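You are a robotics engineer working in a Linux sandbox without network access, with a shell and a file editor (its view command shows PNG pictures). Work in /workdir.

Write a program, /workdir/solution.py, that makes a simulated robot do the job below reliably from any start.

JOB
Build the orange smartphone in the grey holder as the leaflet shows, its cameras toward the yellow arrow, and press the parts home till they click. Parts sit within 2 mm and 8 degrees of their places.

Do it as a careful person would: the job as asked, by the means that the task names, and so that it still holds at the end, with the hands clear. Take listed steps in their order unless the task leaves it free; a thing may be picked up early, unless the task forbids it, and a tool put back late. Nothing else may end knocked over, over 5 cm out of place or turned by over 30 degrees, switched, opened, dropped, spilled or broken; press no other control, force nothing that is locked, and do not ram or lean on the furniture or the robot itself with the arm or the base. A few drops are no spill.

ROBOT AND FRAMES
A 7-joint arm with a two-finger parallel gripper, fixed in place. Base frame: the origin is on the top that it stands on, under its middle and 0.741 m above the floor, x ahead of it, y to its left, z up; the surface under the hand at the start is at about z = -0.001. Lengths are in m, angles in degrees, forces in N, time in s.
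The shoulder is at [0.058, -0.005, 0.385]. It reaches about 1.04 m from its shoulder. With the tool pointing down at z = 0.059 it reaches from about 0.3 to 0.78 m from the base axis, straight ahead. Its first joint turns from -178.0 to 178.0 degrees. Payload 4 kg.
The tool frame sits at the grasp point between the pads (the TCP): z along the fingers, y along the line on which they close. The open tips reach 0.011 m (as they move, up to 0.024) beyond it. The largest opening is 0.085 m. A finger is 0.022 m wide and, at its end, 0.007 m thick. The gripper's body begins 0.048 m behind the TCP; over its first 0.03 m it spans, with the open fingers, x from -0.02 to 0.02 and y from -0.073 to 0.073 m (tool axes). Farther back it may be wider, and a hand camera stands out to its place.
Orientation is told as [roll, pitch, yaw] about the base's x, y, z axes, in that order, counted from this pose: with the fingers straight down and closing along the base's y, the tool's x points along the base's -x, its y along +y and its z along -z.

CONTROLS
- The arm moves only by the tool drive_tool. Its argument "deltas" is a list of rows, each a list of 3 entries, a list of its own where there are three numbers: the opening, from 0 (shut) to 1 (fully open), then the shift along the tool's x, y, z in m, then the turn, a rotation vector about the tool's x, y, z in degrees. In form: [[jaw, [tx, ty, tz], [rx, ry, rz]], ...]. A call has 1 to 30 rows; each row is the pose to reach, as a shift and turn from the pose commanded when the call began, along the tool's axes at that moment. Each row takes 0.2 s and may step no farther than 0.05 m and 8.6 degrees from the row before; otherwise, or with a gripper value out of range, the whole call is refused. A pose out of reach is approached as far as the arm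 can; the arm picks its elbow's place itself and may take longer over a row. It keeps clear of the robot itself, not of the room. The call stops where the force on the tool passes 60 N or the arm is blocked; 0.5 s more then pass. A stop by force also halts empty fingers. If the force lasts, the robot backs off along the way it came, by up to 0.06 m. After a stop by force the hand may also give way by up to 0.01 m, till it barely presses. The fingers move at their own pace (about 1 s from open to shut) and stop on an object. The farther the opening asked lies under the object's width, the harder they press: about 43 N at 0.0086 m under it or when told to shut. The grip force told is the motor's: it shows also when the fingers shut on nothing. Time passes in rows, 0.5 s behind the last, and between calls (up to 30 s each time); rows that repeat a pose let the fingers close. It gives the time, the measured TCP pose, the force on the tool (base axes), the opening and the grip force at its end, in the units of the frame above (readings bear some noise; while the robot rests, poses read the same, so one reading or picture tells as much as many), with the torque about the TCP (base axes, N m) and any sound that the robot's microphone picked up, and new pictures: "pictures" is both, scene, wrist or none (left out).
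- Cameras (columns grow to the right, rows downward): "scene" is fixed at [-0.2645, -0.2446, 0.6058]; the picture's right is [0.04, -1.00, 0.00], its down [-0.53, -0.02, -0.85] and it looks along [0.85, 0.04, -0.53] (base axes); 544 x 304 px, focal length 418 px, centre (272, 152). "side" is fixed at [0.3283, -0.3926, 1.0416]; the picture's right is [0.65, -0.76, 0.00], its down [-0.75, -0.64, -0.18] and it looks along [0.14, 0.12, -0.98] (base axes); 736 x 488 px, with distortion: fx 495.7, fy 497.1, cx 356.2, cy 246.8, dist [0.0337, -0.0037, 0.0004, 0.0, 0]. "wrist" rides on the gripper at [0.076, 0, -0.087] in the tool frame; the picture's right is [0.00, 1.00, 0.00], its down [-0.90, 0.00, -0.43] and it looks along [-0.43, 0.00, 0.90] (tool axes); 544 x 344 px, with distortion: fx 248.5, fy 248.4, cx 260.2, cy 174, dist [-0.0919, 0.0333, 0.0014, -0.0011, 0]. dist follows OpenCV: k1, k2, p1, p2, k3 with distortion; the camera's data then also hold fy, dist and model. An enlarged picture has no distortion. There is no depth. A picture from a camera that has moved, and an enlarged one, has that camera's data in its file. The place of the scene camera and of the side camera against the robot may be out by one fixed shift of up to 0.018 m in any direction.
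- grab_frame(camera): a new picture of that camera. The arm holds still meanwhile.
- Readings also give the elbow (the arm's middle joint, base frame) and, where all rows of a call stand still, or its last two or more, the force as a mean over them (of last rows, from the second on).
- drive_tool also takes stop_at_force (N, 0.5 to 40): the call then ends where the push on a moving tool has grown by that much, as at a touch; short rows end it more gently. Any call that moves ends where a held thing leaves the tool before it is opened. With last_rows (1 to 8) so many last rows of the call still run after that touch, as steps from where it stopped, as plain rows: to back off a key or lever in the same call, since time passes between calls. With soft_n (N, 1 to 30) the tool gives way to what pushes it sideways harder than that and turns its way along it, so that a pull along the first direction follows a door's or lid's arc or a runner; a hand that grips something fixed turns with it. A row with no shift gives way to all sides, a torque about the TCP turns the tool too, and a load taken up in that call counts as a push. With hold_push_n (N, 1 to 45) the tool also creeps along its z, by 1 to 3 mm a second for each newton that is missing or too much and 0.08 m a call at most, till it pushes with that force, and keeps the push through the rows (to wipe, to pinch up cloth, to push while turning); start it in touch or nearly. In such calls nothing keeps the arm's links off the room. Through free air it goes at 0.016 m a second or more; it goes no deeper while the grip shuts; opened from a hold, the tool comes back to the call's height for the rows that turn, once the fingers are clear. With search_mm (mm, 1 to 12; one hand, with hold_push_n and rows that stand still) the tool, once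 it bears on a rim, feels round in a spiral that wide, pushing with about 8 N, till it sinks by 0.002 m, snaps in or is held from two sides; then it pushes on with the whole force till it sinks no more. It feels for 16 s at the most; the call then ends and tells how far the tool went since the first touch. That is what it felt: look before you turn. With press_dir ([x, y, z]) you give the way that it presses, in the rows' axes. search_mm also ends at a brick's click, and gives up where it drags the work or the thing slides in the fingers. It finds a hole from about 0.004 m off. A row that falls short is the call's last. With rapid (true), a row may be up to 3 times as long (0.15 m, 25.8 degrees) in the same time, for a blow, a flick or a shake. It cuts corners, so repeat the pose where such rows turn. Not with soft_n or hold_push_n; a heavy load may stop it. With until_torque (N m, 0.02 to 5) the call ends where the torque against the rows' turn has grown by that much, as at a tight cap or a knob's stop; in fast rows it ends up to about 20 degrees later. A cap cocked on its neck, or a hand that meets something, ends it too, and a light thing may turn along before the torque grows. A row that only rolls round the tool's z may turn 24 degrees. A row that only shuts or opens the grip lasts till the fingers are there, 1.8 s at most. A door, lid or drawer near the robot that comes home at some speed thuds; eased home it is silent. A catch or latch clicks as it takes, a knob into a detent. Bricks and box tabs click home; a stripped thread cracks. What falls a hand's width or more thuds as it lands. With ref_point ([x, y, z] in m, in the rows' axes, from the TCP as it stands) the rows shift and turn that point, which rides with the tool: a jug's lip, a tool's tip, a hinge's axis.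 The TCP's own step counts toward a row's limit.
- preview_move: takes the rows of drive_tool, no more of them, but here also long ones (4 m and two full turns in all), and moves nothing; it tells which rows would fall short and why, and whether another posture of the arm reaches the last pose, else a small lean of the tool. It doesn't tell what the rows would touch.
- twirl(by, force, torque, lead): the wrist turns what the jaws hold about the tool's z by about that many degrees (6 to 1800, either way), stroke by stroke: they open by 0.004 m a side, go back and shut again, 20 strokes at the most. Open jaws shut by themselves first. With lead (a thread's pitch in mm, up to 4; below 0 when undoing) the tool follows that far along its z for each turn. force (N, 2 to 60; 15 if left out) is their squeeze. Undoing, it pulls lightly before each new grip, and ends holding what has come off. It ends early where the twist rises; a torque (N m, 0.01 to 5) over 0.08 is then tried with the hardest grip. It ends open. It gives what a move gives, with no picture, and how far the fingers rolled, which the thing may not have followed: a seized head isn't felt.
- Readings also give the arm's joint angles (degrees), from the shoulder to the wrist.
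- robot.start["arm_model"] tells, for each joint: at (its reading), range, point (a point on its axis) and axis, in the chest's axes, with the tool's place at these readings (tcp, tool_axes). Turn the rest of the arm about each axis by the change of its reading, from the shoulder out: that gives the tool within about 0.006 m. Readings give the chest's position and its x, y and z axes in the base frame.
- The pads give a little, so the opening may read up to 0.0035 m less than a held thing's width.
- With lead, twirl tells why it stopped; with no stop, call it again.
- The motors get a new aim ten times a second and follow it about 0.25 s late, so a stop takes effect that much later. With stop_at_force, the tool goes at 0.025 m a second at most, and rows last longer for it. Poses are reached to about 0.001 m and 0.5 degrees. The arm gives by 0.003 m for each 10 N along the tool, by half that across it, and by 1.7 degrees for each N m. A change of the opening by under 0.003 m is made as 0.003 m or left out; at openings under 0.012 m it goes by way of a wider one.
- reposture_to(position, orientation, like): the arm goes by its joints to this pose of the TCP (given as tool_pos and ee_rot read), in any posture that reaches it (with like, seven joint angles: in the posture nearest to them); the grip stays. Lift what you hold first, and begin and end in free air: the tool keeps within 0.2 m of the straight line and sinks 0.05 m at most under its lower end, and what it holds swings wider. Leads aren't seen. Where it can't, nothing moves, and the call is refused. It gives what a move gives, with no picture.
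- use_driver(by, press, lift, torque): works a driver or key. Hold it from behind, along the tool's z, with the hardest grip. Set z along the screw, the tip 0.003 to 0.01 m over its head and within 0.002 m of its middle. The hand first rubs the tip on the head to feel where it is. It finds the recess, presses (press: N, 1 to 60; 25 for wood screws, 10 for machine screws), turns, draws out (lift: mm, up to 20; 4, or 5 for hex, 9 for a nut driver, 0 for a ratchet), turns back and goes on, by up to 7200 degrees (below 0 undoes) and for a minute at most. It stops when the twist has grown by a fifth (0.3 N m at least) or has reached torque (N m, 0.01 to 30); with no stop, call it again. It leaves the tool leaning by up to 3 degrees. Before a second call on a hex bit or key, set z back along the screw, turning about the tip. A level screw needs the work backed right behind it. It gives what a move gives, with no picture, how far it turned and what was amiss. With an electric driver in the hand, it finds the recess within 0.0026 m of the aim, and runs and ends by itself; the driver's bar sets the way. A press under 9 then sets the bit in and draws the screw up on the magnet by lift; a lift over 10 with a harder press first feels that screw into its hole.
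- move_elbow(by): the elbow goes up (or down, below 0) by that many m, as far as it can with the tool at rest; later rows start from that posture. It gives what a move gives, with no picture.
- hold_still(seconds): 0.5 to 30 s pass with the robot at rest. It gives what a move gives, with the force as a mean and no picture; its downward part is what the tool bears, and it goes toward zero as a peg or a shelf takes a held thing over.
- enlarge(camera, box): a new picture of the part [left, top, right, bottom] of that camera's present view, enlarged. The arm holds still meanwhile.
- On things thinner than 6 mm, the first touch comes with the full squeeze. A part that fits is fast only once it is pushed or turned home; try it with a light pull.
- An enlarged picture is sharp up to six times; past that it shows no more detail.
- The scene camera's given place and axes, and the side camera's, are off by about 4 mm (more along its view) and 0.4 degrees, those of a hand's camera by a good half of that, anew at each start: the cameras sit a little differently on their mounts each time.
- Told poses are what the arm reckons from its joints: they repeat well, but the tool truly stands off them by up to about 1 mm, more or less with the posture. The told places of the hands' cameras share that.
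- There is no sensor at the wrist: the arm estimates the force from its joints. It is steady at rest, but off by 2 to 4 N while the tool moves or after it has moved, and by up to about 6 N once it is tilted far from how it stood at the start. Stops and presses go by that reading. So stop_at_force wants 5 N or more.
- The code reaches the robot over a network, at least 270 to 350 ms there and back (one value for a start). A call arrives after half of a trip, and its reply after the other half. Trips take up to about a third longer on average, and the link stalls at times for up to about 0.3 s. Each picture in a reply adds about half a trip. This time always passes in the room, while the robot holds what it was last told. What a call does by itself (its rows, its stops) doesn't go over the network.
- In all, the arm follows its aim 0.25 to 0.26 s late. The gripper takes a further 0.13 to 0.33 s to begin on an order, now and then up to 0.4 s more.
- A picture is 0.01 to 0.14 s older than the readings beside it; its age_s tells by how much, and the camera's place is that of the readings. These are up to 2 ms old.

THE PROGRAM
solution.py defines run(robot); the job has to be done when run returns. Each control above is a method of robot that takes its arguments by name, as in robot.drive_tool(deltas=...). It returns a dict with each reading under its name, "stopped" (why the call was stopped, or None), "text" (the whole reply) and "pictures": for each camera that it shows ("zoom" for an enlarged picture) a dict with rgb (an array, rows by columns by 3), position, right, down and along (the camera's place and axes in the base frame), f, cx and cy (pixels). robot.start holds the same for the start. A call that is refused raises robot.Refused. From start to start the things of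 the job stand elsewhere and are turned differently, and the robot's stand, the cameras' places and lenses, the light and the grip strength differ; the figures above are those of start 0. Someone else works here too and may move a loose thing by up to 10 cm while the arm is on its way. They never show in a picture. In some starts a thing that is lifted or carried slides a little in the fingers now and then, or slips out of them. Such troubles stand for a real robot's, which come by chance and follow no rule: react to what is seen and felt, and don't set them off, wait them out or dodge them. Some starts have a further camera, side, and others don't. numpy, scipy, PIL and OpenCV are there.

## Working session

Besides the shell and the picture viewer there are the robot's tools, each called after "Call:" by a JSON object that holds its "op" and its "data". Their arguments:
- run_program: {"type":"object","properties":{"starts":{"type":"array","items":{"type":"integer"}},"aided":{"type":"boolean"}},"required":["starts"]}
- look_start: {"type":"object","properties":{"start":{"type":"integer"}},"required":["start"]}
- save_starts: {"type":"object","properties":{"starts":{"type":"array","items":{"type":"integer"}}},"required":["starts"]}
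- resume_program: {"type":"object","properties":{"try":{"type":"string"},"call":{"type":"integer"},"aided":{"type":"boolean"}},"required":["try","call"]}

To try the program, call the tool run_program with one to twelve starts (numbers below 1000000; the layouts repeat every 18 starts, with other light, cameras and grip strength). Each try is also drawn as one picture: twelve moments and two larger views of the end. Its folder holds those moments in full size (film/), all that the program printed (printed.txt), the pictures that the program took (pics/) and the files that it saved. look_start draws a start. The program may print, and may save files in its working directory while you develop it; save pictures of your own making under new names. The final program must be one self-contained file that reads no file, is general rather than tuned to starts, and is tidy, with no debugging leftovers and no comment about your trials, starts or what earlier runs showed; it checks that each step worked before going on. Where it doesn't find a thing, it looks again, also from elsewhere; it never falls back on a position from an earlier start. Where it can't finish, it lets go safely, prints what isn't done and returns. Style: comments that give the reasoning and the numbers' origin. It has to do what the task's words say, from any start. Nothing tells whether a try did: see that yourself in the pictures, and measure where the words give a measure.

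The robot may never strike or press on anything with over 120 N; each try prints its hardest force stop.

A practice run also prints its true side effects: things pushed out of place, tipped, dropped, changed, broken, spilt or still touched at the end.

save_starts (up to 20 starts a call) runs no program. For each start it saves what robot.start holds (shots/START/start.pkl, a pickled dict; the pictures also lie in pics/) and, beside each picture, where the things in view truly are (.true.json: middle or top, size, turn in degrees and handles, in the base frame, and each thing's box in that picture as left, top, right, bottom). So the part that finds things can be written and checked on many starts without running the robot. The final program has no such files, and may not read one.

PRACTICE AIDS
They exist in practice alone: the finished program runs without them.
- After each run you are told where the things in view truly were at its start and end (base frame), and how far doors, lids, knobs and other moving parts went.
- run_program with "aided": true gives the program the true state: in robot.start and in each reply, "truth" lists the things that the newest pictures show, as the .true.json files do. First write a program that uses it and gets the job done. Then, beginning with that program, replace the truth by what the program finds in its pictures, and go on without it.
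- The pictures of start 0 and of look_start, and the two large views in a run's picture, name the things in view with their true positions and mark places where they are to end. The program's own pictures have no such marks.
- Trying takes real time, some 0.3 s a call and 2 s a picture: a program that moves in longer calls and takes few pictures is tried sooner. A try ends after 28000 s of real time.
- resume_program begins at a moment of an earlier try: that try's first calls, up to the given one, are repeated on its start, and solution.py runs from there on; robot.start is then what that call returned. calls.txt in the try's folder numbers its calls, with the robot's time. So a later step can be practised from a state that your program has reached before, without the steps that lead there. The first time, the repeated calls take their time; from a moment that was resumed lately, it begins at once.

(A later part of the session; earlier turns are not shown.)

Call:
{"op": "run_program", "data": {"starts": [0,2,3,4,6,7,8,12,13,15,17,19]}}

```text
start 0: the program ran to its end; ended at 1775 s after 858 calls; force stops 0; side effects: none; picture: runs/040_start0/film.png
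truly, at the start (base frame, m): small phone frame middle [0.416, -0.206, 0.012], turned -24.0 degrees; phone earpiece middle [0.461, -0.029, 0.012], turned -24.0 degrees; headphone jack middle [0.379, 0.008, 0.012], turned -24.0 degrees; sim reader middle [0.37, -0.125, 0.012], turned -24.0 degrees; memory card reader middle [0.328, -0.107, 0.012], turned -24.0 degrees; phone loudspeaker middle [0.58, -0.348, 0.012], turned -55.0 degrees; rear camera middle [0.503, -0.047, 0.013], turned -24.0 degrees; front camera middle [0.419, -0.01, 0.012], turned -24.0 degrees; small main board middle [0.462, -0.095, 0.011], turned -24.0 degrees; large shield middle [0.398, -0.067, 0.011], turned -24.0 degrees; small shield middle [0.353, -0.046, 0.011], turned -24.0 degrees; charging port board middle [0.293, -0.206, 0.012], turned -24.0 degrees; small phone battery middle [0.522, -0.396, 0.012], turned -55.0 degrees; wide board bracket middle [0.625, -0.423, 0.003], turned -17.0 degrees; narrow antenna bracket middle [0.716, -0.28, 0.009], turned -55.0 degrees; orange phone cover middle [0.81, -0.44, 0.003], turned 105.0 degrees
truly, at the end (base frame, m): small phone frame middle [0.592, -0.197, 0.025], turned -50.0 degrees; phone earpiece middle [0.631, -0.161, 0.027], turned -50.0 degrees; headphone jack middle [0.645, -0.182, 0.028], turned -50.0 degrees; sim reader middle [0.61, -0.209, 0.027], turned -50.0 degrees; memory card reader middle [0.593, -0.223, 0.027], turned -51.0 degrees; phone loudspeaker middle [0.563, -0.241, 0.028], turned -51.0 degrees; rear camera middle [0.62, -0.151, 0.028], turned -49.0 degrees; front camera middle [0.64, -0.172, 0.028], turned -50.0 degrees; small main board middle [0.616, -0.177, 0.027], turned -49.0 degrees; large shield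 middle [0.609, -0.169, 0.029], turned -50.0 degrees; small shield middle [0.623, -0.185, 0.029], turned -50.0 degrees; charging port board middle [0.547, -0.221, 0.028], turned -50.0 degrees; small phone battery middle [0.58, -0.199, 0.028], turned -50.0 degrees; wide board bracket middle [0.616, -0.177, 0.029], turned -50.0 degrees; narrow antenna bracket middle [0.554, -0.229, 0.029], turned -50.0 degrees; orange phone cover middle [0.592, -0.197, 0.029], turned -50.0 degrees
calls 858 real 1777 cpu 144

start 2: the program ran to its end; ended at 1673 s after 846 calls; force stops 0; side effects: none; picture: runs/040_start2/film.png
truly, at the start (base frame, m): small phone frame middle [0.473, 0.1, 0.004], turned 3.0 degrees; phone earpiece middle [0.434, 0.278, 0.004], turned 3.0 degrees; headphone jack middle [0.344, 0.273, 0.005], turned 3.0 degrees; sim reader middle [0.397, 0.151, 0.004], turned 3.0 degrees; memory card reader middle [0.351, 0.148, 0.004], turned 3.0 degrees; vibration motor middle [0.399, 0.096, 0.004], turned 3.0 degrees; phone loudspeaker middle [0.706, 0.151, 0.005], turned -16.0 degrees; rear camera middle [0.48, 0.28, 0.005], turned 3.0 degrees; front camera middle [0.388, 0.275, 0.005], turned 3.0 degrees; small main board middle [0.465, 0.219, 0.004], turned 3.0 degrees; large shield middle [0.395, 0.216, 0.004], turned 3.0 degrees; small shield middle [0.345, 0.213, 0.004], turned 3.0 degrees; charging port board middle [0.364, 0.044, 0.005], turned 3.0 degrees; small phone battery middle [0.692, 0.077, 0.005], turned -16.0 degrees; wide board bracket middle [0.686, 0.257, 0.001], turned 145.0 degrees; narrow antenna bracket middle [0.768, 0.289, 0.002], turned -16.0 degrees
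truly, at the end (base frame, m): small phone frame middle [0.606, 0.19, 0.017], turned -11.0 degrees; phone earpiece middle [0.615, 0.243, 0.02], turned -11.0 degrees; headphone jack middle [0.638, 0.235, 0.02], turned -11.0 degrees; sim reader middle [0.628, 0.192, 0.02], turned -11.0 degrees; memory card reader middle [0.624, 0.17, 0.02], turned -12.0 degrees; phone loudspeaker middle [0.611, 0.138, 0.02], turned -11.0 degrees; rear camera middle [0.599, 0.244, 0.021], turned -11.0 degrees; front camera middle [0.629, 0.24, 0.02], turned -9.0 degrees; small main board middle [0.613, 0.221, 0.019], turned -11.0 degrees; large shield middle [0.602, 0.223, 0.021], turned -11.0 degrees; small shield middle [0.623, 0.219, 0.021], turned -12.0 degrees; charging port board middle [0.586, 0.143, 0.02], turned -11.0 degrees; small phone battery middle [0.598, 0.181, 0.02], turned -11.0 degrees; wide board bracket middle [0.613, 0.221, 0.022], turned 169.0 degrees; narrow antenna bracket middle [0.597, 0.141, 0.022], turned -11.0 degrees; orange phone cover middle [0.606, 0.19, 0.022], turned -11.0 degrees
calls 846 real 1659 cpu 124

start 3: the program ran to its end; ended at 2375 s after 1173 calls; force stops 0; side effects: none; picture: runs/040_start3/film.png
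truly, at the start (base frame, m): small phone frame middle [0.315, 0.206, 0.004], turned -117.0 degrees; phone earpiece middle [0.489, 0.153, 0.004], turned -117.0 degrees; headphone jack middle [0.529, 0.233, 0.005], turned -117.0 degrees; sim reader middle [0.397, 0.248, 0.004], turned -117.0 degrees; memory card reader middle [0.418, 0.289, 0.004], turned -117.0 degrees; phone loudspeaker middle [0.309, -0.073, 0.005], turned -123.0 degrees; rear camera middle [0.469, 0.111, 0.005], turned -117.0 degrees; front camera middle [0.51, 0.194, 0.005], turned -117.0 degrees; small main board middle [0.423, 0.154, 0.004], turned -117.0 degrees; large shield middle [0.454, 0.217, 0.004], turned -117.0 degrees; small shield middle [0.477, 0.262, 0.004], turned -117.0 degrees; charging port board middle [0.32, 0.329, 0.005], turned -117.0 degrees; small phone battery middle [0.242, -0.038, 0.005], turned -123.0 degrees; wide board bracket middle [0.491, -0.055, -0.006], turned -138.0 degrees; narrow antenna bracket middle [0.422, -0.174, 0.002], turned -123.0 degrees; orange phone cover middle [0.222, -0.208, -0.005], turned 74.0 degrees
truly, at the end (base frame, m): small phone frame middle [0.39, 0.015, 0.017], turned -123.0 degrees; phone earpiece middle [0.436, -0.013, 0.02], turned -123.0 degrees; headphone jack middle [0.42, -0.031, 0.02], turned -125.0 degrees; sim reader middle [0.384, -0.006, 0.02], turned -123.0 degrees; memory card reader middle [0.366, 0.006, 0.02], turned -123.0 degrees; phone loudspeaker middle [0.34, 0.03, 0.02], turned -123.0 degrees; small main board middle [0.417, -0.003, 0.019], turned -123.0 degrees; large shield middle [0.422, 0.006, 0.021], turned -122.0 degrees; small shield middle [0.411, -0.012, 0.021], turned -123.0 degrees; charging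 port board middle [0.354, 0.051, 0.02], turned -123.0 degrees; small phone battery middle [0.385, 0.026, 0.02], turned -123.0 degrees; wide board bracket middle [0.417, -0.003, 0.022], turned -123.0 degrees; narrow antenna bracket middle [0.349, 0.042, 0.022], turned -124.0 degrees; orange phone cover middle [0.39, 0.015, 0.022], turned -124.0 degrees; camera glass middle [0.443, 0.002, 0.027], turned -124.0 degrees; fingerprint sensor middle [0.412, 0.0, 0.026], turned -115.0 degrees
calls 1173 real 2369 cpu 169

start 4: the program ran to its end; ended at 1649 s after 835 calls; force stops 0; side effects: none; picture: runs/040_start4/film.png
truly, at the start (base frame, m): small phone frame middle [0.199, -0.34, 0.006], turned -63.0 degrees; phone earpiece middle [0.346, -0.231, 0.006], turned -63.0 degrees; headphone jack middle [0.305, -0.151, 0.006], turned -63.0 degrees; sim reader middle [0.215, -0.249, 0.006], turned -63.0 degrees; memory card reader middle [0.194, -0.208, 0.006], turned -63.0 degrees; vibration motor middle [0.166, -0.274, 0.006], turned -63.0 degrees; phone loudspeaker middle [0.303, -0.548, 0.006], turned -85.0 degrees; rear camera middle [0.367, -0.272, 0.007], turned -63.0 degrees; front camera middle [0.325, -0.19, 0.006], turned -63.0 degrees; small main board middle [0.305, -0.283, 0.006], turned -63.0 degrees; large shield middle [0.273, -0.221, 0.006], turned -63.0 degrees; small shield middle [0.251, -0.176, 0.006], turned -63.0 degrees; charging port board middle [0.104, -0.263, 0.006], turned -63.0 degrees; small phone battery middle [0.229, -0.561, 0.007], turned -85.0 degrees; wide board bracket middle [0.248, -0.462, 0.001], turned 64.0 degrees; narrow antenna bracket middle [0.454, -0.556, 0.003], turned -85.0 degrees
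truly, at the end (base frame, m): small phone frame middle [0.341, -0.428, 0.019], turned -83.0 degrees; phone earpiece middle [0.393, -0.419, 0.021], turned -83.0 degrees; headphone jack middle [0.394, -0.444, 0.022], turned -83.0 degrees; sim reader middle [0.35, -0.448, 0.021], turned -82.0 degrees; memory card reader middle [0.328, -0.451, 0.021], turned -83.0 degrees; vibration motor middle [0.312, -0.453, 0.021], turned -81.0 degrees; phone loudspeaker middle [0.294, -0.449, 0.022], turned -82.0 degrees; rear camera middle [0.39, -0.404, 0.022], turned -83.0 degrees; front camera middle [0.395, -0.433, 0.022], turned -84.0 degrees; small main board middle [0.373, -0.424, 0.021], turned -83.0 degrees; large shield middle [0.371, -0.413, 0.023], turned -83.0 degrees; small shield middle [0.374, -0.435, 0.023], turned -84.0 degrees; charging port board middle [0.29, -0.424, 0.022], turned -81.0 degrees; small phone battery middle [0.33, -0.423, 0.022], turned -83.0 degrees; wide board bracket middle [0.373, -0.424, 0.024], turned 97.0 degrees; narrow antenna bracket middle [0.292, -0.434, 0.023], turned -83.0 degrees
calls 835 real 1598 cpu 127

start 6: the program ran to its end; ended at 1607 s after 797 calls; force stops 0; side effects: none; picture: runs/040_start6/film.png
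truly, at the start (base frame, m): small phone frame middle [0.39, 0.209, 0.007], turned -122.0 degrees; phone earpiece middle [0.558, 0.138, 0.007], turned -122.0 degrees; headphone jack middle [0.606, 0.214, 0.007], turned -122.0 degrees; sim reader middle [0.476, 0.242, 0.007], turned -122.0 degrees; memory card reader middle [0.501, 0.281, 0.007], turned -122.0 degrees; vibration motor middle [0.43, 0.271, 0.007], turned -122.0 degrees; phone loudspeaker middle [0.302, -0.062, 0.007], turned -124.0 degrees; rear camera middle [0.533, 0.099, 0.008], turned -122.0 degrees; front camera middle [0.583, 0.177, 0.007], turned -122.0 degrees; small main board middle [0.492, 0.146, 0.006], turned -122.0 degrees; large shield middle [0.53, 0.205, 0.007], turned -122.0 degrees; small shield middle [0.557, 0.248, 0.007], turned -122.0 degrees; charging port board middle [0.408, 0.33, 0.007], turned -122.0 degrees; small phone battery middle [0.236, -0.026, 0.007], turned -124.0 degrees; wide board bracket middle [0.403, -0.065, 0.002], turned 4.0 degrees; narrow antenna bracket middle [0.414, -0.164, 0.004], turned -124.0 degrees
truly, at the end (base frame, m): small phone frame middle [0.383, 0.036, 0.02], turned -124.0 degrees; phone earpiece middle [0.427, 0.007, 0.022], turned -124.0 degrees; headphone jack middle [0.412, -0.011, 0.023], turned -124.0 degrees; sim reader middle [0.376, 0.015, 0.022], turned -125.0 degrees; memory card reader middle [0.357, 0.027, 0.022], turned -124.0 degrees; vibration motor middle [0.345, 0.036, 0.022], turned -126.0 degrees; phone loudspeaker middle [0.333, 0.052, 0.023], turned -125.0 degrees; rear camera middle [0.435, 0.022, 0.023], turned -124.0 degrees; front camera middle [0.42, -0.004, 0.023], turned -123.0 degrees; small main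 board middle [0.409, 0.018, 0.022], turned -124.0 degrees; large shield middle [0.415, 0.026, 0.024], turned -124.0 degrees; small shield middle [0.402, 0.009, 0.024], turned -124.0 degrees; charging port board middle [0.347, 0.072, 0.023], turned -123.0 degrees; small phone battery middle [0.378, 0.047, 0.023], turned -125.0 degrees; wide board bracket middle [0.409, 0.018, 0.024], turned 55.0 degrees; narrow antenna bracket middle [0.342, 0.064, 0.024], turned -124.0 degrees
calls 797 real 1609 cpu 136

start 7: the program ran to its end; ended at 1754 s after 671 calls; force stops 1, the hardest at 60 N; side effects: none; picture: runs/040_start7/film.png
truly, at the start (base frame, m): small phone frame middle [0.394, -0.125, 0.005], turned -54.0 degrees; phone earpiece middle [0.522, 0.006, 0.005], turned -54.0 degrees; headphone jack middle [0.468, 0.078, 0.005], turned -54.0 degrees; sim reader middle [0.395, -0.033, 0.004], turned -54.0 degrees; memory card reader middle [0.368, 0.004, 0.004], turned -54.0 degrees; vibration motor middle [0.351, -0.066, 0.005], turned -54.0 degrees; phone loudspeaker middle [0.596, -0.332, 0.005], turned -55.0 degrees; rear camera middle [0.549, -0.032, 0.005], turned -54.0 degrees; front camera middle [0.494, 0.043, 0.005], turned -54.0 degrees; small main board middle [0.49, -0.053, 0.004], turned -54.0 degrees; large shield middle [0.448, 0.004, 0.004], turned -54.0 degrees; small shield middle [0.419, 0.044, 0.004], turned -54.0 degrees; charging port board middle [0.288, -0.065, 0.005], turned -54.0 degrees; small phone battery middle [0.539, -0.38, 0.005], turned -55.0 degrees; wide board bracket middle [0.453, -0.272, -0.006], turned -25.0 degrees; narrow antenna bracket middle [0.732, -0.263, 0.002], turned -55.0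 degrees
truly, at the end (base frame, m): small phone frame middle [0.59, -0.188, 0.018], turned -44.0 degrees; phone earpiece middle [0.626, -0.149, 0.02], turned -43.0 degrees; headphone jack middle [0.637, -0.169, 0.022], turned -48.0 degrees; sim reader middle [0.608, -0.201, 0.021], turned -50.0 degrees; memory card reader middle [0.593, -0.218, 0.021], turned -25.0 degrees; vibration motor middle [0.583, -0.225, 0.023], turned -38.0 degrees; phone loudspeaker middle [0.565, -0.234, 0.028], turned -62.0 degrees; rear camera middle [0.613, -0.139, 0.021], turned -44.0 degrees; front camera middle [0.636, -0.159, 0.02], turned -44.0 degrees; small main board middle [0.49, -0.053, 0.004], turned -54.0 degrees; large shield middle [0.448, 0.004, 0.004], turned -54.0 degrees; small shield middle [0.419, 0.044, 0.004], turned -54.0 degrees; charging port board middle [0.454, -0.2, -0.006], turned -37.0 degrees; small phone battery middle [0.539, -0.38, 0.005], turned -55.0 degrees; wide board bracket middle [0.453, -0.272, -0.006], turned -25.0 degrees; narrow antenna bracket middle [0.732, -0.263, 0.002], turned -55.0 degrees
calls 671 real 2172 cpu 630

start 8: the program ran to its end; ended at 2000 s after 941 calls; force stops 0; side effects: none; picture: runs/040_start8/film.png
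truly, at the start (base frame, m): small phone frame middle [0.406, 0.128, 0.006], turned -6.0 degrees; phone earpiece middle [0.397, 0.31, 0.006], turned -6.0 degrees; headphone jack middle [0.307, 0.32, 0.007], turned -6.0 degrees; sim reader middle [0.339, 0.191, 0.006], turned -6.0 degrees; memory card reader middle [0.293, 0.196, 0.006], turned -6.0 degrees; vibration motor middle [0.333, 0.136, 0.006], turned -6.0 degrees; phone loudspeaker middle [0.71, 0.199, 0.007], turned 12.0 degrees; rear camera middle [0.442, 0.305, 0.007], turned -6.0 degrees; front camera middle [0.351, 0.315, 0.006], turned -6.0 degrees; small main board middle [0.418, 0.247, 0.006], turned -6.0 degrees; large shield middle [0.348, 0.255, 0.006], turned -6.0 degrees; small shield middle [0.298, 0.261, 0.006], turned -6.0 degrees; charging port board middle [0.289, 0.091, 0.007], turned -6.0 degrees; small phone battery middle [0.732, 0.127, 0.007], turned 12.0 degrees; wide board bracket middle [0.506, 0.365, -0.004], turned -110.0 degrees; narrow antenna bracket middle [0.701, 0.351, 0.004], turned 12.0 degrees
truly, at the end (base frame, m): small phone frame middle [0.575, 0.285, 0.019], turned 3.0 degrees; phone earpiece middle [0.571, 0.338, 0.022], turned 3.0 degrees; headphone jack middle [0.595, 0.336, 0.022], turned 3.0 degrees; sim reader middle [0.596, 0.292, 0.021], turned 3.0 degrees; memory card reader middle [0.597, 0.27, 0.021], turned -177.0 degrees; vibration motor middle [0.598, 0.255, 0.022], turned -31.0 degrees; phone loudspeaker middle [0.593, 0.236, 0.022], turned 3.0 degrees; rear camera middle [0.555, 0.335, 0.022], turned 5.0 degrees; front camera middle [0.585, 0.339, 0.022], turned 4.0 degrees; small main board middle [0.574, 0.317, 0.021], turned 3.0 degrees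; large shield middle [0.563, 0.316, 0.023], turned 2.0 degrees; small shield middle [0.585, 0.317, 0.023], turned 3.0 degrees; charging port board middle [0.567, 0.235, 0.022], turned 3.0 degrees; small phone battery middle [0.569, 0.275, 0.022], turned 3.0 degrees; wide board bracket middle [0.574, 0.317, 0.024], turned -177.0 degrees; narrow antenna bracket middle [0.578, 0.236, 0.023], turned 2.0 degrees
calls 941 real 2005 cpu 205

start 12: the program ran to its end; ended at 1863 s after 921 calls; force stops 0; side effects: none; picture: runs/040_start12/film.png
truly, at the start (base frame, m): small phone frame middle [0.293, 0.1, 0.003], turned -136.0 degrees; phone earpiece middle [0.44, -0.008, 0.003], turned -136.0 degrees; headphone jack middle [0.505, 0.055, 0.003], turned -136.0 degrees; sim reader middle [0.384, 0.112, 0.003], turned -136.0 degrees; memory card reader middle [0.417, 0.145, 0.003], turned -136.0 degrees; phone loudspeaker middle [0.213, -0.181, 0.003], turned -136.0 degrees; rear camera middle [0.408, -0.04, 0.004], turned -136.0 degrees; front camera middle [0.473, 0.024, 0.003], turned -136.0 degrees; small main board middle [0.378, 0.016, 0.002], turned -136.0 degrees; large shield middle [0.428, 0.065, 0.003], turned -136.0 degrees; small shield middle [0.464, 0.1, 0.003], turned -136.0 degrees; charging port board middle [0.338, 0.214, 0.003], turned -136.0 degrees; small phone battery middle [0.156, -0.132, 0.003], turned -136.0 degrees; wide board bracket middle [0.156, -0.385, -0.002], turned 175.0 degrees; narrow antenna bracket middle [0.302, -0.303, 0.0], turned -136.0 degrees; orange phone cover middle [0.133, -0.375, -0.006], turned -152.0 degrees
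truly, at the end (base frame, m): small phone frame middle [0.331, -0.125, 0.016], turned -137.0 degrees; headphone jack middle [0.349, -0.176, 0.019], turned -137.0 degrees; sim reader middle [0.32, -0.143, 0.018], turned -137.0 degrees; memory card reader middle [0.305, -0.127, 0.018], turned -138.0 degrees; phone loudspeaker middle [0.286, -0.098, 0.019], turned -137.0 degrees; large shield middle [0.36, -0.141, 0.02], turned -137.0 degrees; small shield middle [0.345, -0.155, 0.02], turned -137.0 degrees; charging port board middle [0.305, -0.081, 0.019], turned -137.0 degrees; small phone battery middle [0.329, -0.112, 0.019], turned -138.0 degrees; wide board bracket middle [0.353, -0.148, 0.02], turned -137.0 degrees; narrow antenna bracket middle [0.298, -0.088, 0.02], turned -137.0 degrees; orange phone cover middle [0.331, -0.125, 0.021], turned -138.0 degrees; camera glass middle [0.379, -0.15, 0.025], turned -137.0 degrees; fingerprint sensor middle [0.349, -0.144, 0.025], turned -137.0 degrees; leaflet middle [0.497, -0.352, 0.123], turned -134.0 degrees; teal parts mat middle [0.215, -0.214, -0.004], turned -136.0 degrees
calls 921 real 1871 cpu 168

start 13: the program ran to its end; ended at 2587 s after 1100 calls; force stops 0; side effects: none; picture: runs/040_start13/film.png
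truly, at the start (base frame, m): small phone frame middle [0.378, 0.108, 0.007], turned -112.0 degrees; phone earpiece middle [0.556, 0.069, 0.007], turned -112.0 degrees; headphone jack middle [0.59, 0.152, 0.007], turned -112.0 degrees; sim reader middle [0.457, 0.156, 0.007], turned -112.0 degrees; memory card reader middle [0.474, 0.199, 0.007], turned -112.0 degrees; vibration motor middle [0.406, 0.176, 0.007], turned -112.0 degrees; phone loudspeaker middle [0.289, -0.111, 0.007], turned -125.0 degrees; rear camera middle [0.539, 0.026, 0.008], turned -112.0 degrees; front camera middle [0.573, 0.111, 0.007], turned -112.0 degrees; small main board middle [0.49, 0.065, 0.006], turned -112.0 degrees; large shield middle [0.516, 0.13, 0.007], turned -112.0 degrees; small shield middle [0.535, 0.176, 0.007], turned -112.0 degrees; charging port board middle [0.373, 0.23, 0.007], turned -112.0 degrees; small phone battery middle [0.224, -0.074, 0.007], turned -125.0 degrees; wide board bracket middle [0.301, -0.327, -0.004], turned 101.0 degrees; narrow antenna bracket middle [0.4, -0.214, 0.004], turned -125.0 degrees
truly, at the end (base frame, m): small phone frame middle [0.374, -0.04, 0.02], turned -126.0 degrees; phone earpiece middle [0.417, -0.069, 0.022], turned -126.0 degrees; headphone jack middle [0.401, -0.087, 0.023], turned 54.0 degrees; sim reader middle [0.366, -0.06, 0.022], turned -125.0 degrees; memory card reader middle [0.337, -0.066, 0.006], turned 52.0 degrees; vibration motor middle [0.33, -0.048, 0.006], turned -87.0 degrees; phone loudspeaker middle [0.324, -0.023, 0.023], turned -127.0 degrees; rear camera middle [0.425, -0.055, 0.023], turned -126.0 degrees; front camera middle [0.41, -0.081, 0.023], turned -126.0 degrees; small main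 board middle [0.399, -0.058, 0.022], turned -125.0 degrees; large shield middle [0.405, -0.05, 0.024], turned -127.0 degrees; small shield middle [0.393, -0.067, 0.024], turned -125.0 degrees; charging port board middle [0.339, -0.002, 0.023], turned -126.0 degrees; small phone battery middle [0.369, -0.029, 0.023], turned -126.0 degrees; wide board bracket middle [0.399, -0.058, 0.024], turned 54.0 degrees; narrow antenna bracket middle [0.333, -0.011, 0.024], turned -125.0 degrees
calls 1101 real 2701 cpu 521

start 15: the program ran to its end; ended at 1809 s after 881 calls; force stops 0; side effects: none; picture: runs/040_start15/film.png
truly, at the start (base frame, m): small phone frame middle [0.348, 0.265, 0.011], turned -116.0 degrees; phone earpiece middle [0.523, 0.213, 0.011], turned -116.0 degrees; headphone jack middle [0.563, 0.294, 0.011], turned -116.0 degrees; sim reader middle [0.43, 0.307, 0.01], turned -116.0 degrees; memory card reader middle [0.45, 0.349, 0.01], turned -116.0 degrees; phone loudspeaker middle [0.271, -0.003, 0.011], turned -121.0 degrees; rear camera middle [0.503, 0.172, 0.011], turned -116.0 degrees; front camera middle [0.543, 0.254, 0.011], turned -116.0 degrees; small main board middle [0.457, 0.214, 0.01], turned -116.0 degrees; large shield middle [0.488, 0.277, 0.01], turned -116.0 degrees; small shield middle [0.51, 0.322, 0.01], turned -116.0 degrees; charging port board middle [0.353, 0.388, 0.011], turned -116.0 degrees; small phone battery middle [0.204, 0.03, 0.011], turned -121.0 degrees; wide board bracket middle [0.28, -0.215, 0.004], turned 92.0 degrees; narrow antenna bracket middle [0.388, -0.1, 0.008], turned -121.0 degrees; orange phone cover middle [0.239, -0.222, 0.002], turned -136.0 degrees
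truly, at the end (base frame, m): small phone frame middle [0.384, 0.074, 0.024], turned -121.0 degrees; phone earpiece middle [0.43, 0.049, 0.026], turned -121.0 degrees; headphone jack middle [0.416, 0.029, 0.026], turned -123.0 degrees; sim reader middle [0.379, 0.053, 0.026], turned -121.0 degrees; memory card reader middle [0.36, 0.064, 0.026], turned -121.0 degrees; phone loudspeaker middle [0.333, 0.087, 0.026], turned -121.0 degrees; rear camera middle [0.437, 0.063, 0.027], turned -121.0 degrees; small main board middle [0.411, 0.058, 0.026], turned -121.0 degrees; large shield middle [0.417, 0.067, 0.028], turned -121.0 degrees; small shield middle [0.406, 0.048, 0.028], turned -121.0 degrees; charging port board middle [0.347, 0.109, 0.026], turned -121.0 degrees; small phone battery middle [0.379, 0.085, 0.027], turned -121.0 degrees; wide board bracket middle [0.411, 0.058, 0.028], turned 59.0 degrees; narrow antenna bracket middle [0.342, 0.099, 0.028], turned -121.0 degrees; orange phone cover middle [0.384, 0.074, 0.028], turned -121.0 degrees; camera glass middle [0.437, 0.063, 0.033], turned -121.0 degrees
calls 881 real 1789 cpu 143

start 17: the program ran to its end; ended at 2504 s after 1340 calls; force stops 0; side effects: none; picture: runs/040_start17/film.png
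truly, at the start (base frame, m): small phone frame middle [0.424, 0.04, 0.003], turned -37.0 degrees; phone earpiece middle [0.509, 0.202, 0.003], turned -37.0 degrees; headphone jack middle [0.437, 0.256, 0.003], turned -37.0 degrees; sim reader middle [0.399, 0.129, 0.003], turned -37.0 degrees; memory card reader middle [0.362, 0.157, 0.003], turned -37.0 degrees; vibration motor middle [0.365, 0.085, 0.003], turned -37.0 degrees; phone loudspeaker middle [0.628, -0.124, 0.003], turned -31.0 degrees; rear camera middle [0.546, 0.174, 0.004], turned -37.0 degrees; front camera middle [0.472, 0.23, 0.003], turned -37.0 degrees; small main board middle [0.495, 0.137, 0.002], turned -37.0 degrees; large shield middle [0.439, 0.179, 0.003], turned -37.0 degrees; small shield middle [0.4, 0.21, 0.003], turned -37.0 degrees; charging port board middle [0.305, 0.068, 0.003], turned -37.0 degrees; small phone battery middle [0.596, -0.192, 0.003], turned -31.0 degrees; wide board bracket middle [0.742, -0.055, -0.004], turned -85.0 degrees; narrow antenna bracket middle [0.724, -0.006, 0.0], turned -31.0 degrees
truly, at the end (base frame, m): small phone frame middle [0.576, 0.004, 0.016], turned -33.0 degrees; headphone jack middle [0.622, 0.034, 0.019], turned -33.0 degrees; sim reader middle [0.597, -0.003, 0.018], turned -33.0 degrees; memory card reader middle [0.585, -0.021, 0.018], turned -33.0 degrees; vibration motor middle [0.577, -0.034, 0.018], turned -33.0 degrees; phone loudspeaker middle [0.562, -0.046, 0.019], turned -34.0 degrees; rear camera middle [0.589, 0.056, 0.019], turned -33.0 degrees; front camera middle [0.616, 0.042, 0.019], turned -33.0 degrees; small main board middle [0.594, 0.03, 0.018], turned -33.0 degrees; large shield middle [0.585,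 0.036, 0.02], turned -33.0 degrees; small shield middle [0.603, 0.024, 0.02], turned -33.0 degrees; charging port board middle [0.54, -0.032, 0.019], turned -33.0 degrees; small phone battery middle [0.565, -0.001, 0.019], turned -33.0 degrees; wide board bracket middle [0.594, 0.03, 0.02], turned -33.0 degrees; narrow antenna bracket middle [0.549, -0.037, 0.02], turned -32.0 degrees; orange phone cover middle [0.84, -0.134, -0.006], turned -147.0 degrees
calls 1341 real 2701 cpu 609

start 19: the program ran to its end; ended at 1759 s after 682 calls; force stops 6, the hardest at 64 N; side effects: none; picture: runs/040_start19/film.png
truly, at the start (base frame, m): small phone frame middle [0.408, -0.133, 0.005], turned -44.0 degrees; phone earpiece middle [0.511, 0.017, 0.005], turned -44.0 degrees; headphone jack middle [0.446, 0.08, 0.005], turned -44.0 degrees; sim reader middle [0.392, -0.042, 0.005], turned -44.0 degrees; memory card reader middle [0.359, -0.01, 0.005], turned -44.0 degrees; vibration motor middle [0.354, -0.082, 0.005], turned -44.0 degrees; phone loudspeaker middle [0.5, -0.407, 0.005], turned -60.0 degrees; rear camera middle [0.544, -0.014, 0.006], turned -44.0 degrees; front camera middle [0.478, 0.049, 0.005], turned -44.0 degrees; small main board middle [0.489, -0.045, 0.005], turned -44.0 degrees; large shield middle [0.439, 0.003, 0.005], turned -44.0 degrees; small shield middle [0.403, 0.038, 0.005], turned -44.0 degrees; charging port board middle [0.292, -0.092, 0.005], turned -44.0 degrees; small phone battery middle [0.439, -0.45, 0.006], turned -60.0 degrees; wide board bracket middle [0.411, -0.304, -0.005], turned 153.0 degrees; narrow antenna bracket middle [0.64, -0.35, 0.002], turned -60.0 degrees
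truly, at the end (base frame, m): small phone frame middle [0.408, -0.133, 0.005], turned -44.0 degrees; phone earpiece middle [0.511, 0.017, 0.005], turned -44.0 degrees; headphone jack middle [0.446, 0.08, 0.005], turned -44.0 degrees; sim reader middle [0.392, -0.042, 0.005], turned -44.0 degrees; memory card reader middle [0.359, -0.01, 0.005], turned -44.0 degrees; vibration motor middle [0.237, -0.257, -0.006], turned -154.0 degrees; phone loudspeaker middle [0.5, -0.407, 0.005], turned -60.0 degrees; rear camera middle [0.544, -0.014, 0.006], turned -44.0 degrees; front camera middle [0.478, 0.049, 0.005], turned -44.0 degrees; small main board middle [0.489, -0.045, 0.005], turned -44.0 degrees; large shield middle [0.439, 0.003, 0.005], turned -44.0 degrees; small shield middle [0.403, 0.038, 0.005], turned -44.0 degrees; charging port board middle [0.292, -0.092, 0.005], turned -44.0 degrees; small phone battery middle [0.439, -0.45, 0.006], turned -60.0 degrees; wide board bracket middle [0.383, -0.34, -0.005], turned 148.0 degrees; narrow antenna bracket middle [0.691, -0.262, -0.006], turned -138.0 degrees
calls 682 real 1655 cpu 371
```

```bash
cd /workdir; for s in 0 2 3 4 6 7 8 12 13 15 17; do python3 dev/s.py 040_start$s | sed -E 's/ ~0\.[0-9]//g' | grep -E '!|NUDGE|aside|pop|start' | cut -c1-300; done; grep -h TEST runs/040_start19/log.txt | cut -c1-420
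```

```text
040_start0 SURVEY@5[] z1.1 z2.6 SURVEY@115[]
460 main boar: (y90) [-.1 -.3 -2] z-0.2 NUDGE [.1 .1 0] z-0.1 snap@31
605 wide brac: (y-90) tilt4@607 (y-90 L-4 aside'tip-4')
670 narrow br: (y-90) tilt3@672 (y-90 aside'tip2')
729 orange co: (y90 s44 L45 aside'tip45')
823 camera gl: (y90) ~1.4 [.1 .2 -2] z0.2 snap@8 !The phone is built. !calls 858 real 1777 cpu 144
040_start2 SURVEY@5[] z0.1 z0.3 SURVEY@108[]
644 wide brac: (y90 s6) tilt7@646 (y90 aside'tip1')
734 orange co: (y-90 s22 L40 aside'tip40' d1)
809 camera gl: (y180) ~1.2 [.0 .0 0] z0.3 snap@7 !The phone is built. !calls 846 real 1659 cpu 124
040_start3 SURVEY@10[] z0.8 z2.8 SURVEY@139[]
139 frame: (y-90) [.6 -2.5 -0] z-0.6 NUDGE [.3 -1.9 -0] z-0.4 NUDGE [.3 -1.9 -0] z-0.6 NUDGE [.2 -1.8 -0] !frame does not go home as it lies
722 narrow br: (y-90 s3 d4) tilt3@724 (y-90 s3 aside'tip3' d4)
735 narrow br: (y-90) tilt3@737 (y-90 aside'tip2')
749 narrow br: (y-90 s3) [-.2 .6 1] z-0.3 NUDGE [-.1 .1 -0] z-0.0 snap@14 pop@-1 z-0.1 NUDGE [-.3 .3 0] z-0.2 snap@14 pop@2 z-0.0 NUDGE [.1 .1 -0] z-0.2 snap@12 pop@-1 z-0.3 NUDGE [-.1 .3 -0] z-0.2 snap@15 pop@-0 !narrow bracket does not go home as it lies
850 narrow br: (y-90) [.1 .5 -0] z-0.1 snap@15 pop@-1 z-0.2 NUDGE [-.1 .1 0] z-0.3 snap@13 pop@-0 z-0.1 NUDGE [-.2 .4 -0] z-0.2 snap@12 pop@-0 z-0.2 NUDGE [.4 .1 -0] z-0.0 snap@14 pop@-0 z-0.2 NUDGE [.1 .0 -0] z-0.3 snap@13 pop@-2 !narrow bracket does not go home as it lies
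937 narrow br: (y-90 s3) [-.1 .4 0] z-0.1 snap@13 pop@-1 z-0.3 NUDGE [-.3 .1 0] z-0.4 snap@15 pop@1 z-0.4 NUDGE [-.1 .3 -0] z-0.1 snap@13 pop@0 z-0.0 NUDGE [.2 .3 0] z-0.1 snap@15 pop@0 z-0.3 NUDGE [-.2 .2 -1] z-0.0 snap@14 pop@-0 !narrow bracket does not go home as it lies
1062 orange co: (y90) [-.3 .1 1] z-0.1 NUDGE [-.4 -.6 -0] z-0.1 snap@13
1135 camera gl: (y0) [-.1 -.2 -0] z0.1 snap@12 !The phone is built. !calls 1173 real 2369 cpu 169
040_start4 SURVEY@5[] z-0.1 z-5.5 SURVEY@133[]
464 main boar: (y90) [.1 -.3 2] z-0.2 NUDGE [-.4 -.1 -0] z-0.2 snap@30
618 wide brac: (y0 s33) tilt11@620 (y-90 s3 aside'tip-4') tilt11@622 (y-90 s3 aside'tip-4')
705 orange co: SWING S@717 (y90 L35 aside'tip35')
806 camera gl: (y90) [-.2 .6 -0] z0.3 snap@17 !The phone is built. !calls 835 real 1598 cpu 127
040_start6 SURVEY@10[] z0.7 z-6.3 SURVEY@137[]
621 wide brac: (y90) tilt18@623 (y90 aside'tip-18')
755 camera gl: (y-90) [-.1 .1 -0] z0.1 snap@14 !The phone is built. !calls 797 real 1609 cpu 136
040_start7 SURVEY@10[] z0.7 z-4.6 SURVEY@84[]
371 charging : (y0 L4) !arm stopped in row 1: force on tool passed its limit a
383 charging : (y0 L4) tilt31@385 (y90 L4 aside'tip-25' d1) tilt32@391 (y90 L4 aside'tip-25' d1)
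407 charging : (y90 s-8) !charging port board does not sit in fingers
427 charging : (y90 s-8) !charging port board does not sit in fingers
443 charging : S@447 (y90 s-8) back@449 (y180 aside'tip0') back@451 (y180 aside'tip0') !fingers missed charging port board
459 charging : (y-90 s6 L65 aside'tip-57') back@462 (y0 aside'tip0') back@465 (y0 aside'tip0') !fingers missed charging port board
471 charging : (y-90 s6 L65 aside'tip-57') back@474 (y-90 L8 aside'tip8') back@476 (y-90 s-3 L8 aside'tip8') !fingers missed charging port board
487 charging : (y-90 s6 L65 aside'tip-57') back@489 (y0 s-20 aside'tip0') z0.8 DRAG S@616 (y-90 s8) back@618 (y180 s-3 L65 aside'tip-57') back@624
635 charging : (y90 s-8) !charging port board does not sit in fingers
652 charging : (y90 s-8) !charging port board does not sit in fingers
671 charging : !ies') !calls 671 real 2172 cpu 630
040_start8 SURVEY@7[] z0.8 z2.0 SURVEY@118[]
322 memory ca: (y-90) !arm stopped in row 6: held thing left tool; comman
333 memory ca: S@340 (y-90 s-13) back@342 (y-90 s-13 aside'tip0')
352 memory ca: (y-90 s6 L65 aside'tip-57') back@357 (y-90 s6 L65 aside'tip-57')
484 charging : (y180 L-4) !fingers missed charging port board
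640 battery: (y-90) [.4 .5 -0] z-0.2 snap@10 pop@-0 z-0.2 NUDGE [-.6 -.2 -1] z-0.2 snap@10 pop@-1 z-0.3 NUDGE [.5 .3 0] z-0.1 snap@9
710 wide brac: (y-90) !wide bracket is not where it was
789 orange co: (y90 L50 aside'tip50')
888 camera gl: (y180) ~1.0 [-.2 -.2 -0] z0.1 snap@14 !The phone is built. !calls 941 real 2005 cpu 205
040_start12 SURVEY@6[] z0.1 z-5.6 SURVEY@130[]
604 battery: (y-90 s-8 L-16 aside'tip-16')
657 wide brac: (y-90) tilt6@660 (y-90 aside'tip-3')
711 narrow br: (y-90 s-3 d5) [-.5 .1 0] z-0.2 snap@23 !headphone jack has left its seat !earpiece has left its seat
797 earpiece: S@804 [.2 -1.6 2] z0.7 NUDGE [.3 .2 1] z-1.5
822 orange co: (y-90) [.3 -.1 -1] z0.0 NUDGE [.2 .1 -0] z-0.0 snap@23
887 camera gl: (y-90) [.1 .1 0] z0.3 snap@15 !The phone is built. !calls 921 real 1871 cpu 168
040_start13 SURVEY@9[] z1.2 z-4.9 SURVEY@95[]
574 narrow br: (y-90 d5) tilt3@576 (y-90 aside'tip3' d5)
587 narrow br: (y-90) ~1.1 ~1.2 [-.5 -1.4 -0] z-0.0 NUDGE [-.0 .2 1] z-0.1 snap@20 !headphone jack has left its seat !vibration motor has left its seat !memory card reader has left its seat
687 headphone: S@714 tilt90@716 (y0 L55 aside'tip55') tilt90@722 z-1.5 DRAG S@761 (y90 s-6) tilt90@763 (y180 s4 aside'tip55') tilt90@768
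783 headphone: (y90 s6 d4) back@786 (y0 aside'tip0' d2) back@792 (y0 aside'tip0' d2)
802 headphone: (y0 L65 aside'tip-57') back@804 (y0 L65 aside'tip-57')
817 headphone: (y-90 s-6) back@819 (y-90 aside'tip0') back@821 (y-90 aside'tip0')
834 headphone: (y-90 s3 L65 aside'tip-57') back@836 (y90 L65 aside'tip-57')
848 headphone: (y90 s6) [.1 .1 -0] z-1.6 ~1.0 !earpiece has left its seat
895 earpiece: S@899 ~1.0 [-.2 1.2 0] z0.9 NUDGE [-.0 .8 0] z-1.3
917 vibration: S@924 [.2 -1.4 0] z1.0 NUDGE [.0 -.7 0] z-0.4 z0.4 NUDGE [.0 -.1 0] z-0.5 z0.6 NUDGE [.0 -.1 0] z-0.4 z0.5 NUDGE [.0 -.0 0] z-0.4 !vibration motor does not go home as it lies
982 vibration: z2.4 DRAG S@993 z1.0 DRAG S@1004 z1.1 DRAG S@1035 tilt10@1037 z1.2 DRAG S@1046 (y180 s-6) !fingers missed vibration motor
1054 vibration: !vibration motor is not where it was
1057 vibration: S@1064 !vibration motor is not where it was
1067 vibration: S@1074 (y180 s-6) !hand met something
1080 vibration: !vibration motor is not where it was
1083 vibration: !                                                        ^^^^^^^^^^ !calls 1101 real 2701 cpu 521
040_start15 SURVEY@10[] z0.9 z-0.5 SURVEY@154[]
604 battery: (y180 s-4 L25 aside'tip25')
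662 wide brac: (y180 s33) !wide bracket is not where it was
737 orange co: (y-90) ~1.2 [-.7 .6 0] z0.0 NUDGE [-.1 .1 -0] z0.2 snap@20
788 fingerpri: (y-90 s6 L-4) [.2 -.8 -0] z-0.2 NUDGE [-.6 -.2 0] z-0.2 snap@15
847 camera gl: (y-90) [.1 -.4 0] z0.1 snap@5 !The phone is built. !calls 881 real 1789 cpu 143
040_start17 SURVEY@5[] z0.2 z-2.5 SURVEY@121[]
574 battery: (y-90) !arm stopped in row 12: held thing left tool; comma
584 battery: S@588 (y-90) tilt5@590 (y-90 aside'tip1')
701 orange co: SWING S@712 (y90 s-62 L-12) !orange cover is not where it was
715 orange co: S@719 (y90 s-62 L-12) !orange cover is not where it was
722 orange co: S@738 (y90 s-44 L-12) !orange cover is not where it was
741 orange co: S@828 (y90 s-62 L-12) !orange cover is not where it was
831 orange co: S@920 (y90 s-62 L-12) !orange cover is not where it was
923 orange co: !orange cover is not in sight
1014 orange co: !orange cover is not in sight
1096 orange co: !orange cover is not in sight
1179 orange co: !orange cover is not in sight
1264 orange co: !                                                        ^^^^^^^^^^ !calls 1341 real 2701 cpu 609
   # TEST fingerprint sensor 128:u0>0 139!arm stopped in row 1: the held 149!arm stopped in row 1: the held 165!fingers missed the fingerprint 187!fingers missed the fingerprint 201!fingers missed the fingerprint 212!fingers missed the fingerprint 237!arm stopped in row 1: the held 246:b0>0 247!arm stopped in row 1: the held
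   # TEST narrow bracket 257:u0>0 272:b0>0 289:b65>-57 308:b0>0 331!fingers missed the narrow brac 351:b65>-57 372:b0>0 393!fingers missed the narrow brac 412!fingers missed the narrow brac
   # TEST wide bracket 422:u0>0 436!hand met something 450!arm stopped in row 4: the forc 467!arm stopped in row 3: the forc 484!arm stopped in row 3: the forc 500!arm stopped in row 2: the forc 517!arm stopped in row 5: the forc 535!arm stopped in row 3: the forc 541!hand met something
   # TEST vibration motor 550:u0>0 565:b0>0 582:b0>0 601:b0>0 616:b0>0 630:b0>0 646:b0>0 663:b0>0 677:b0>0
```

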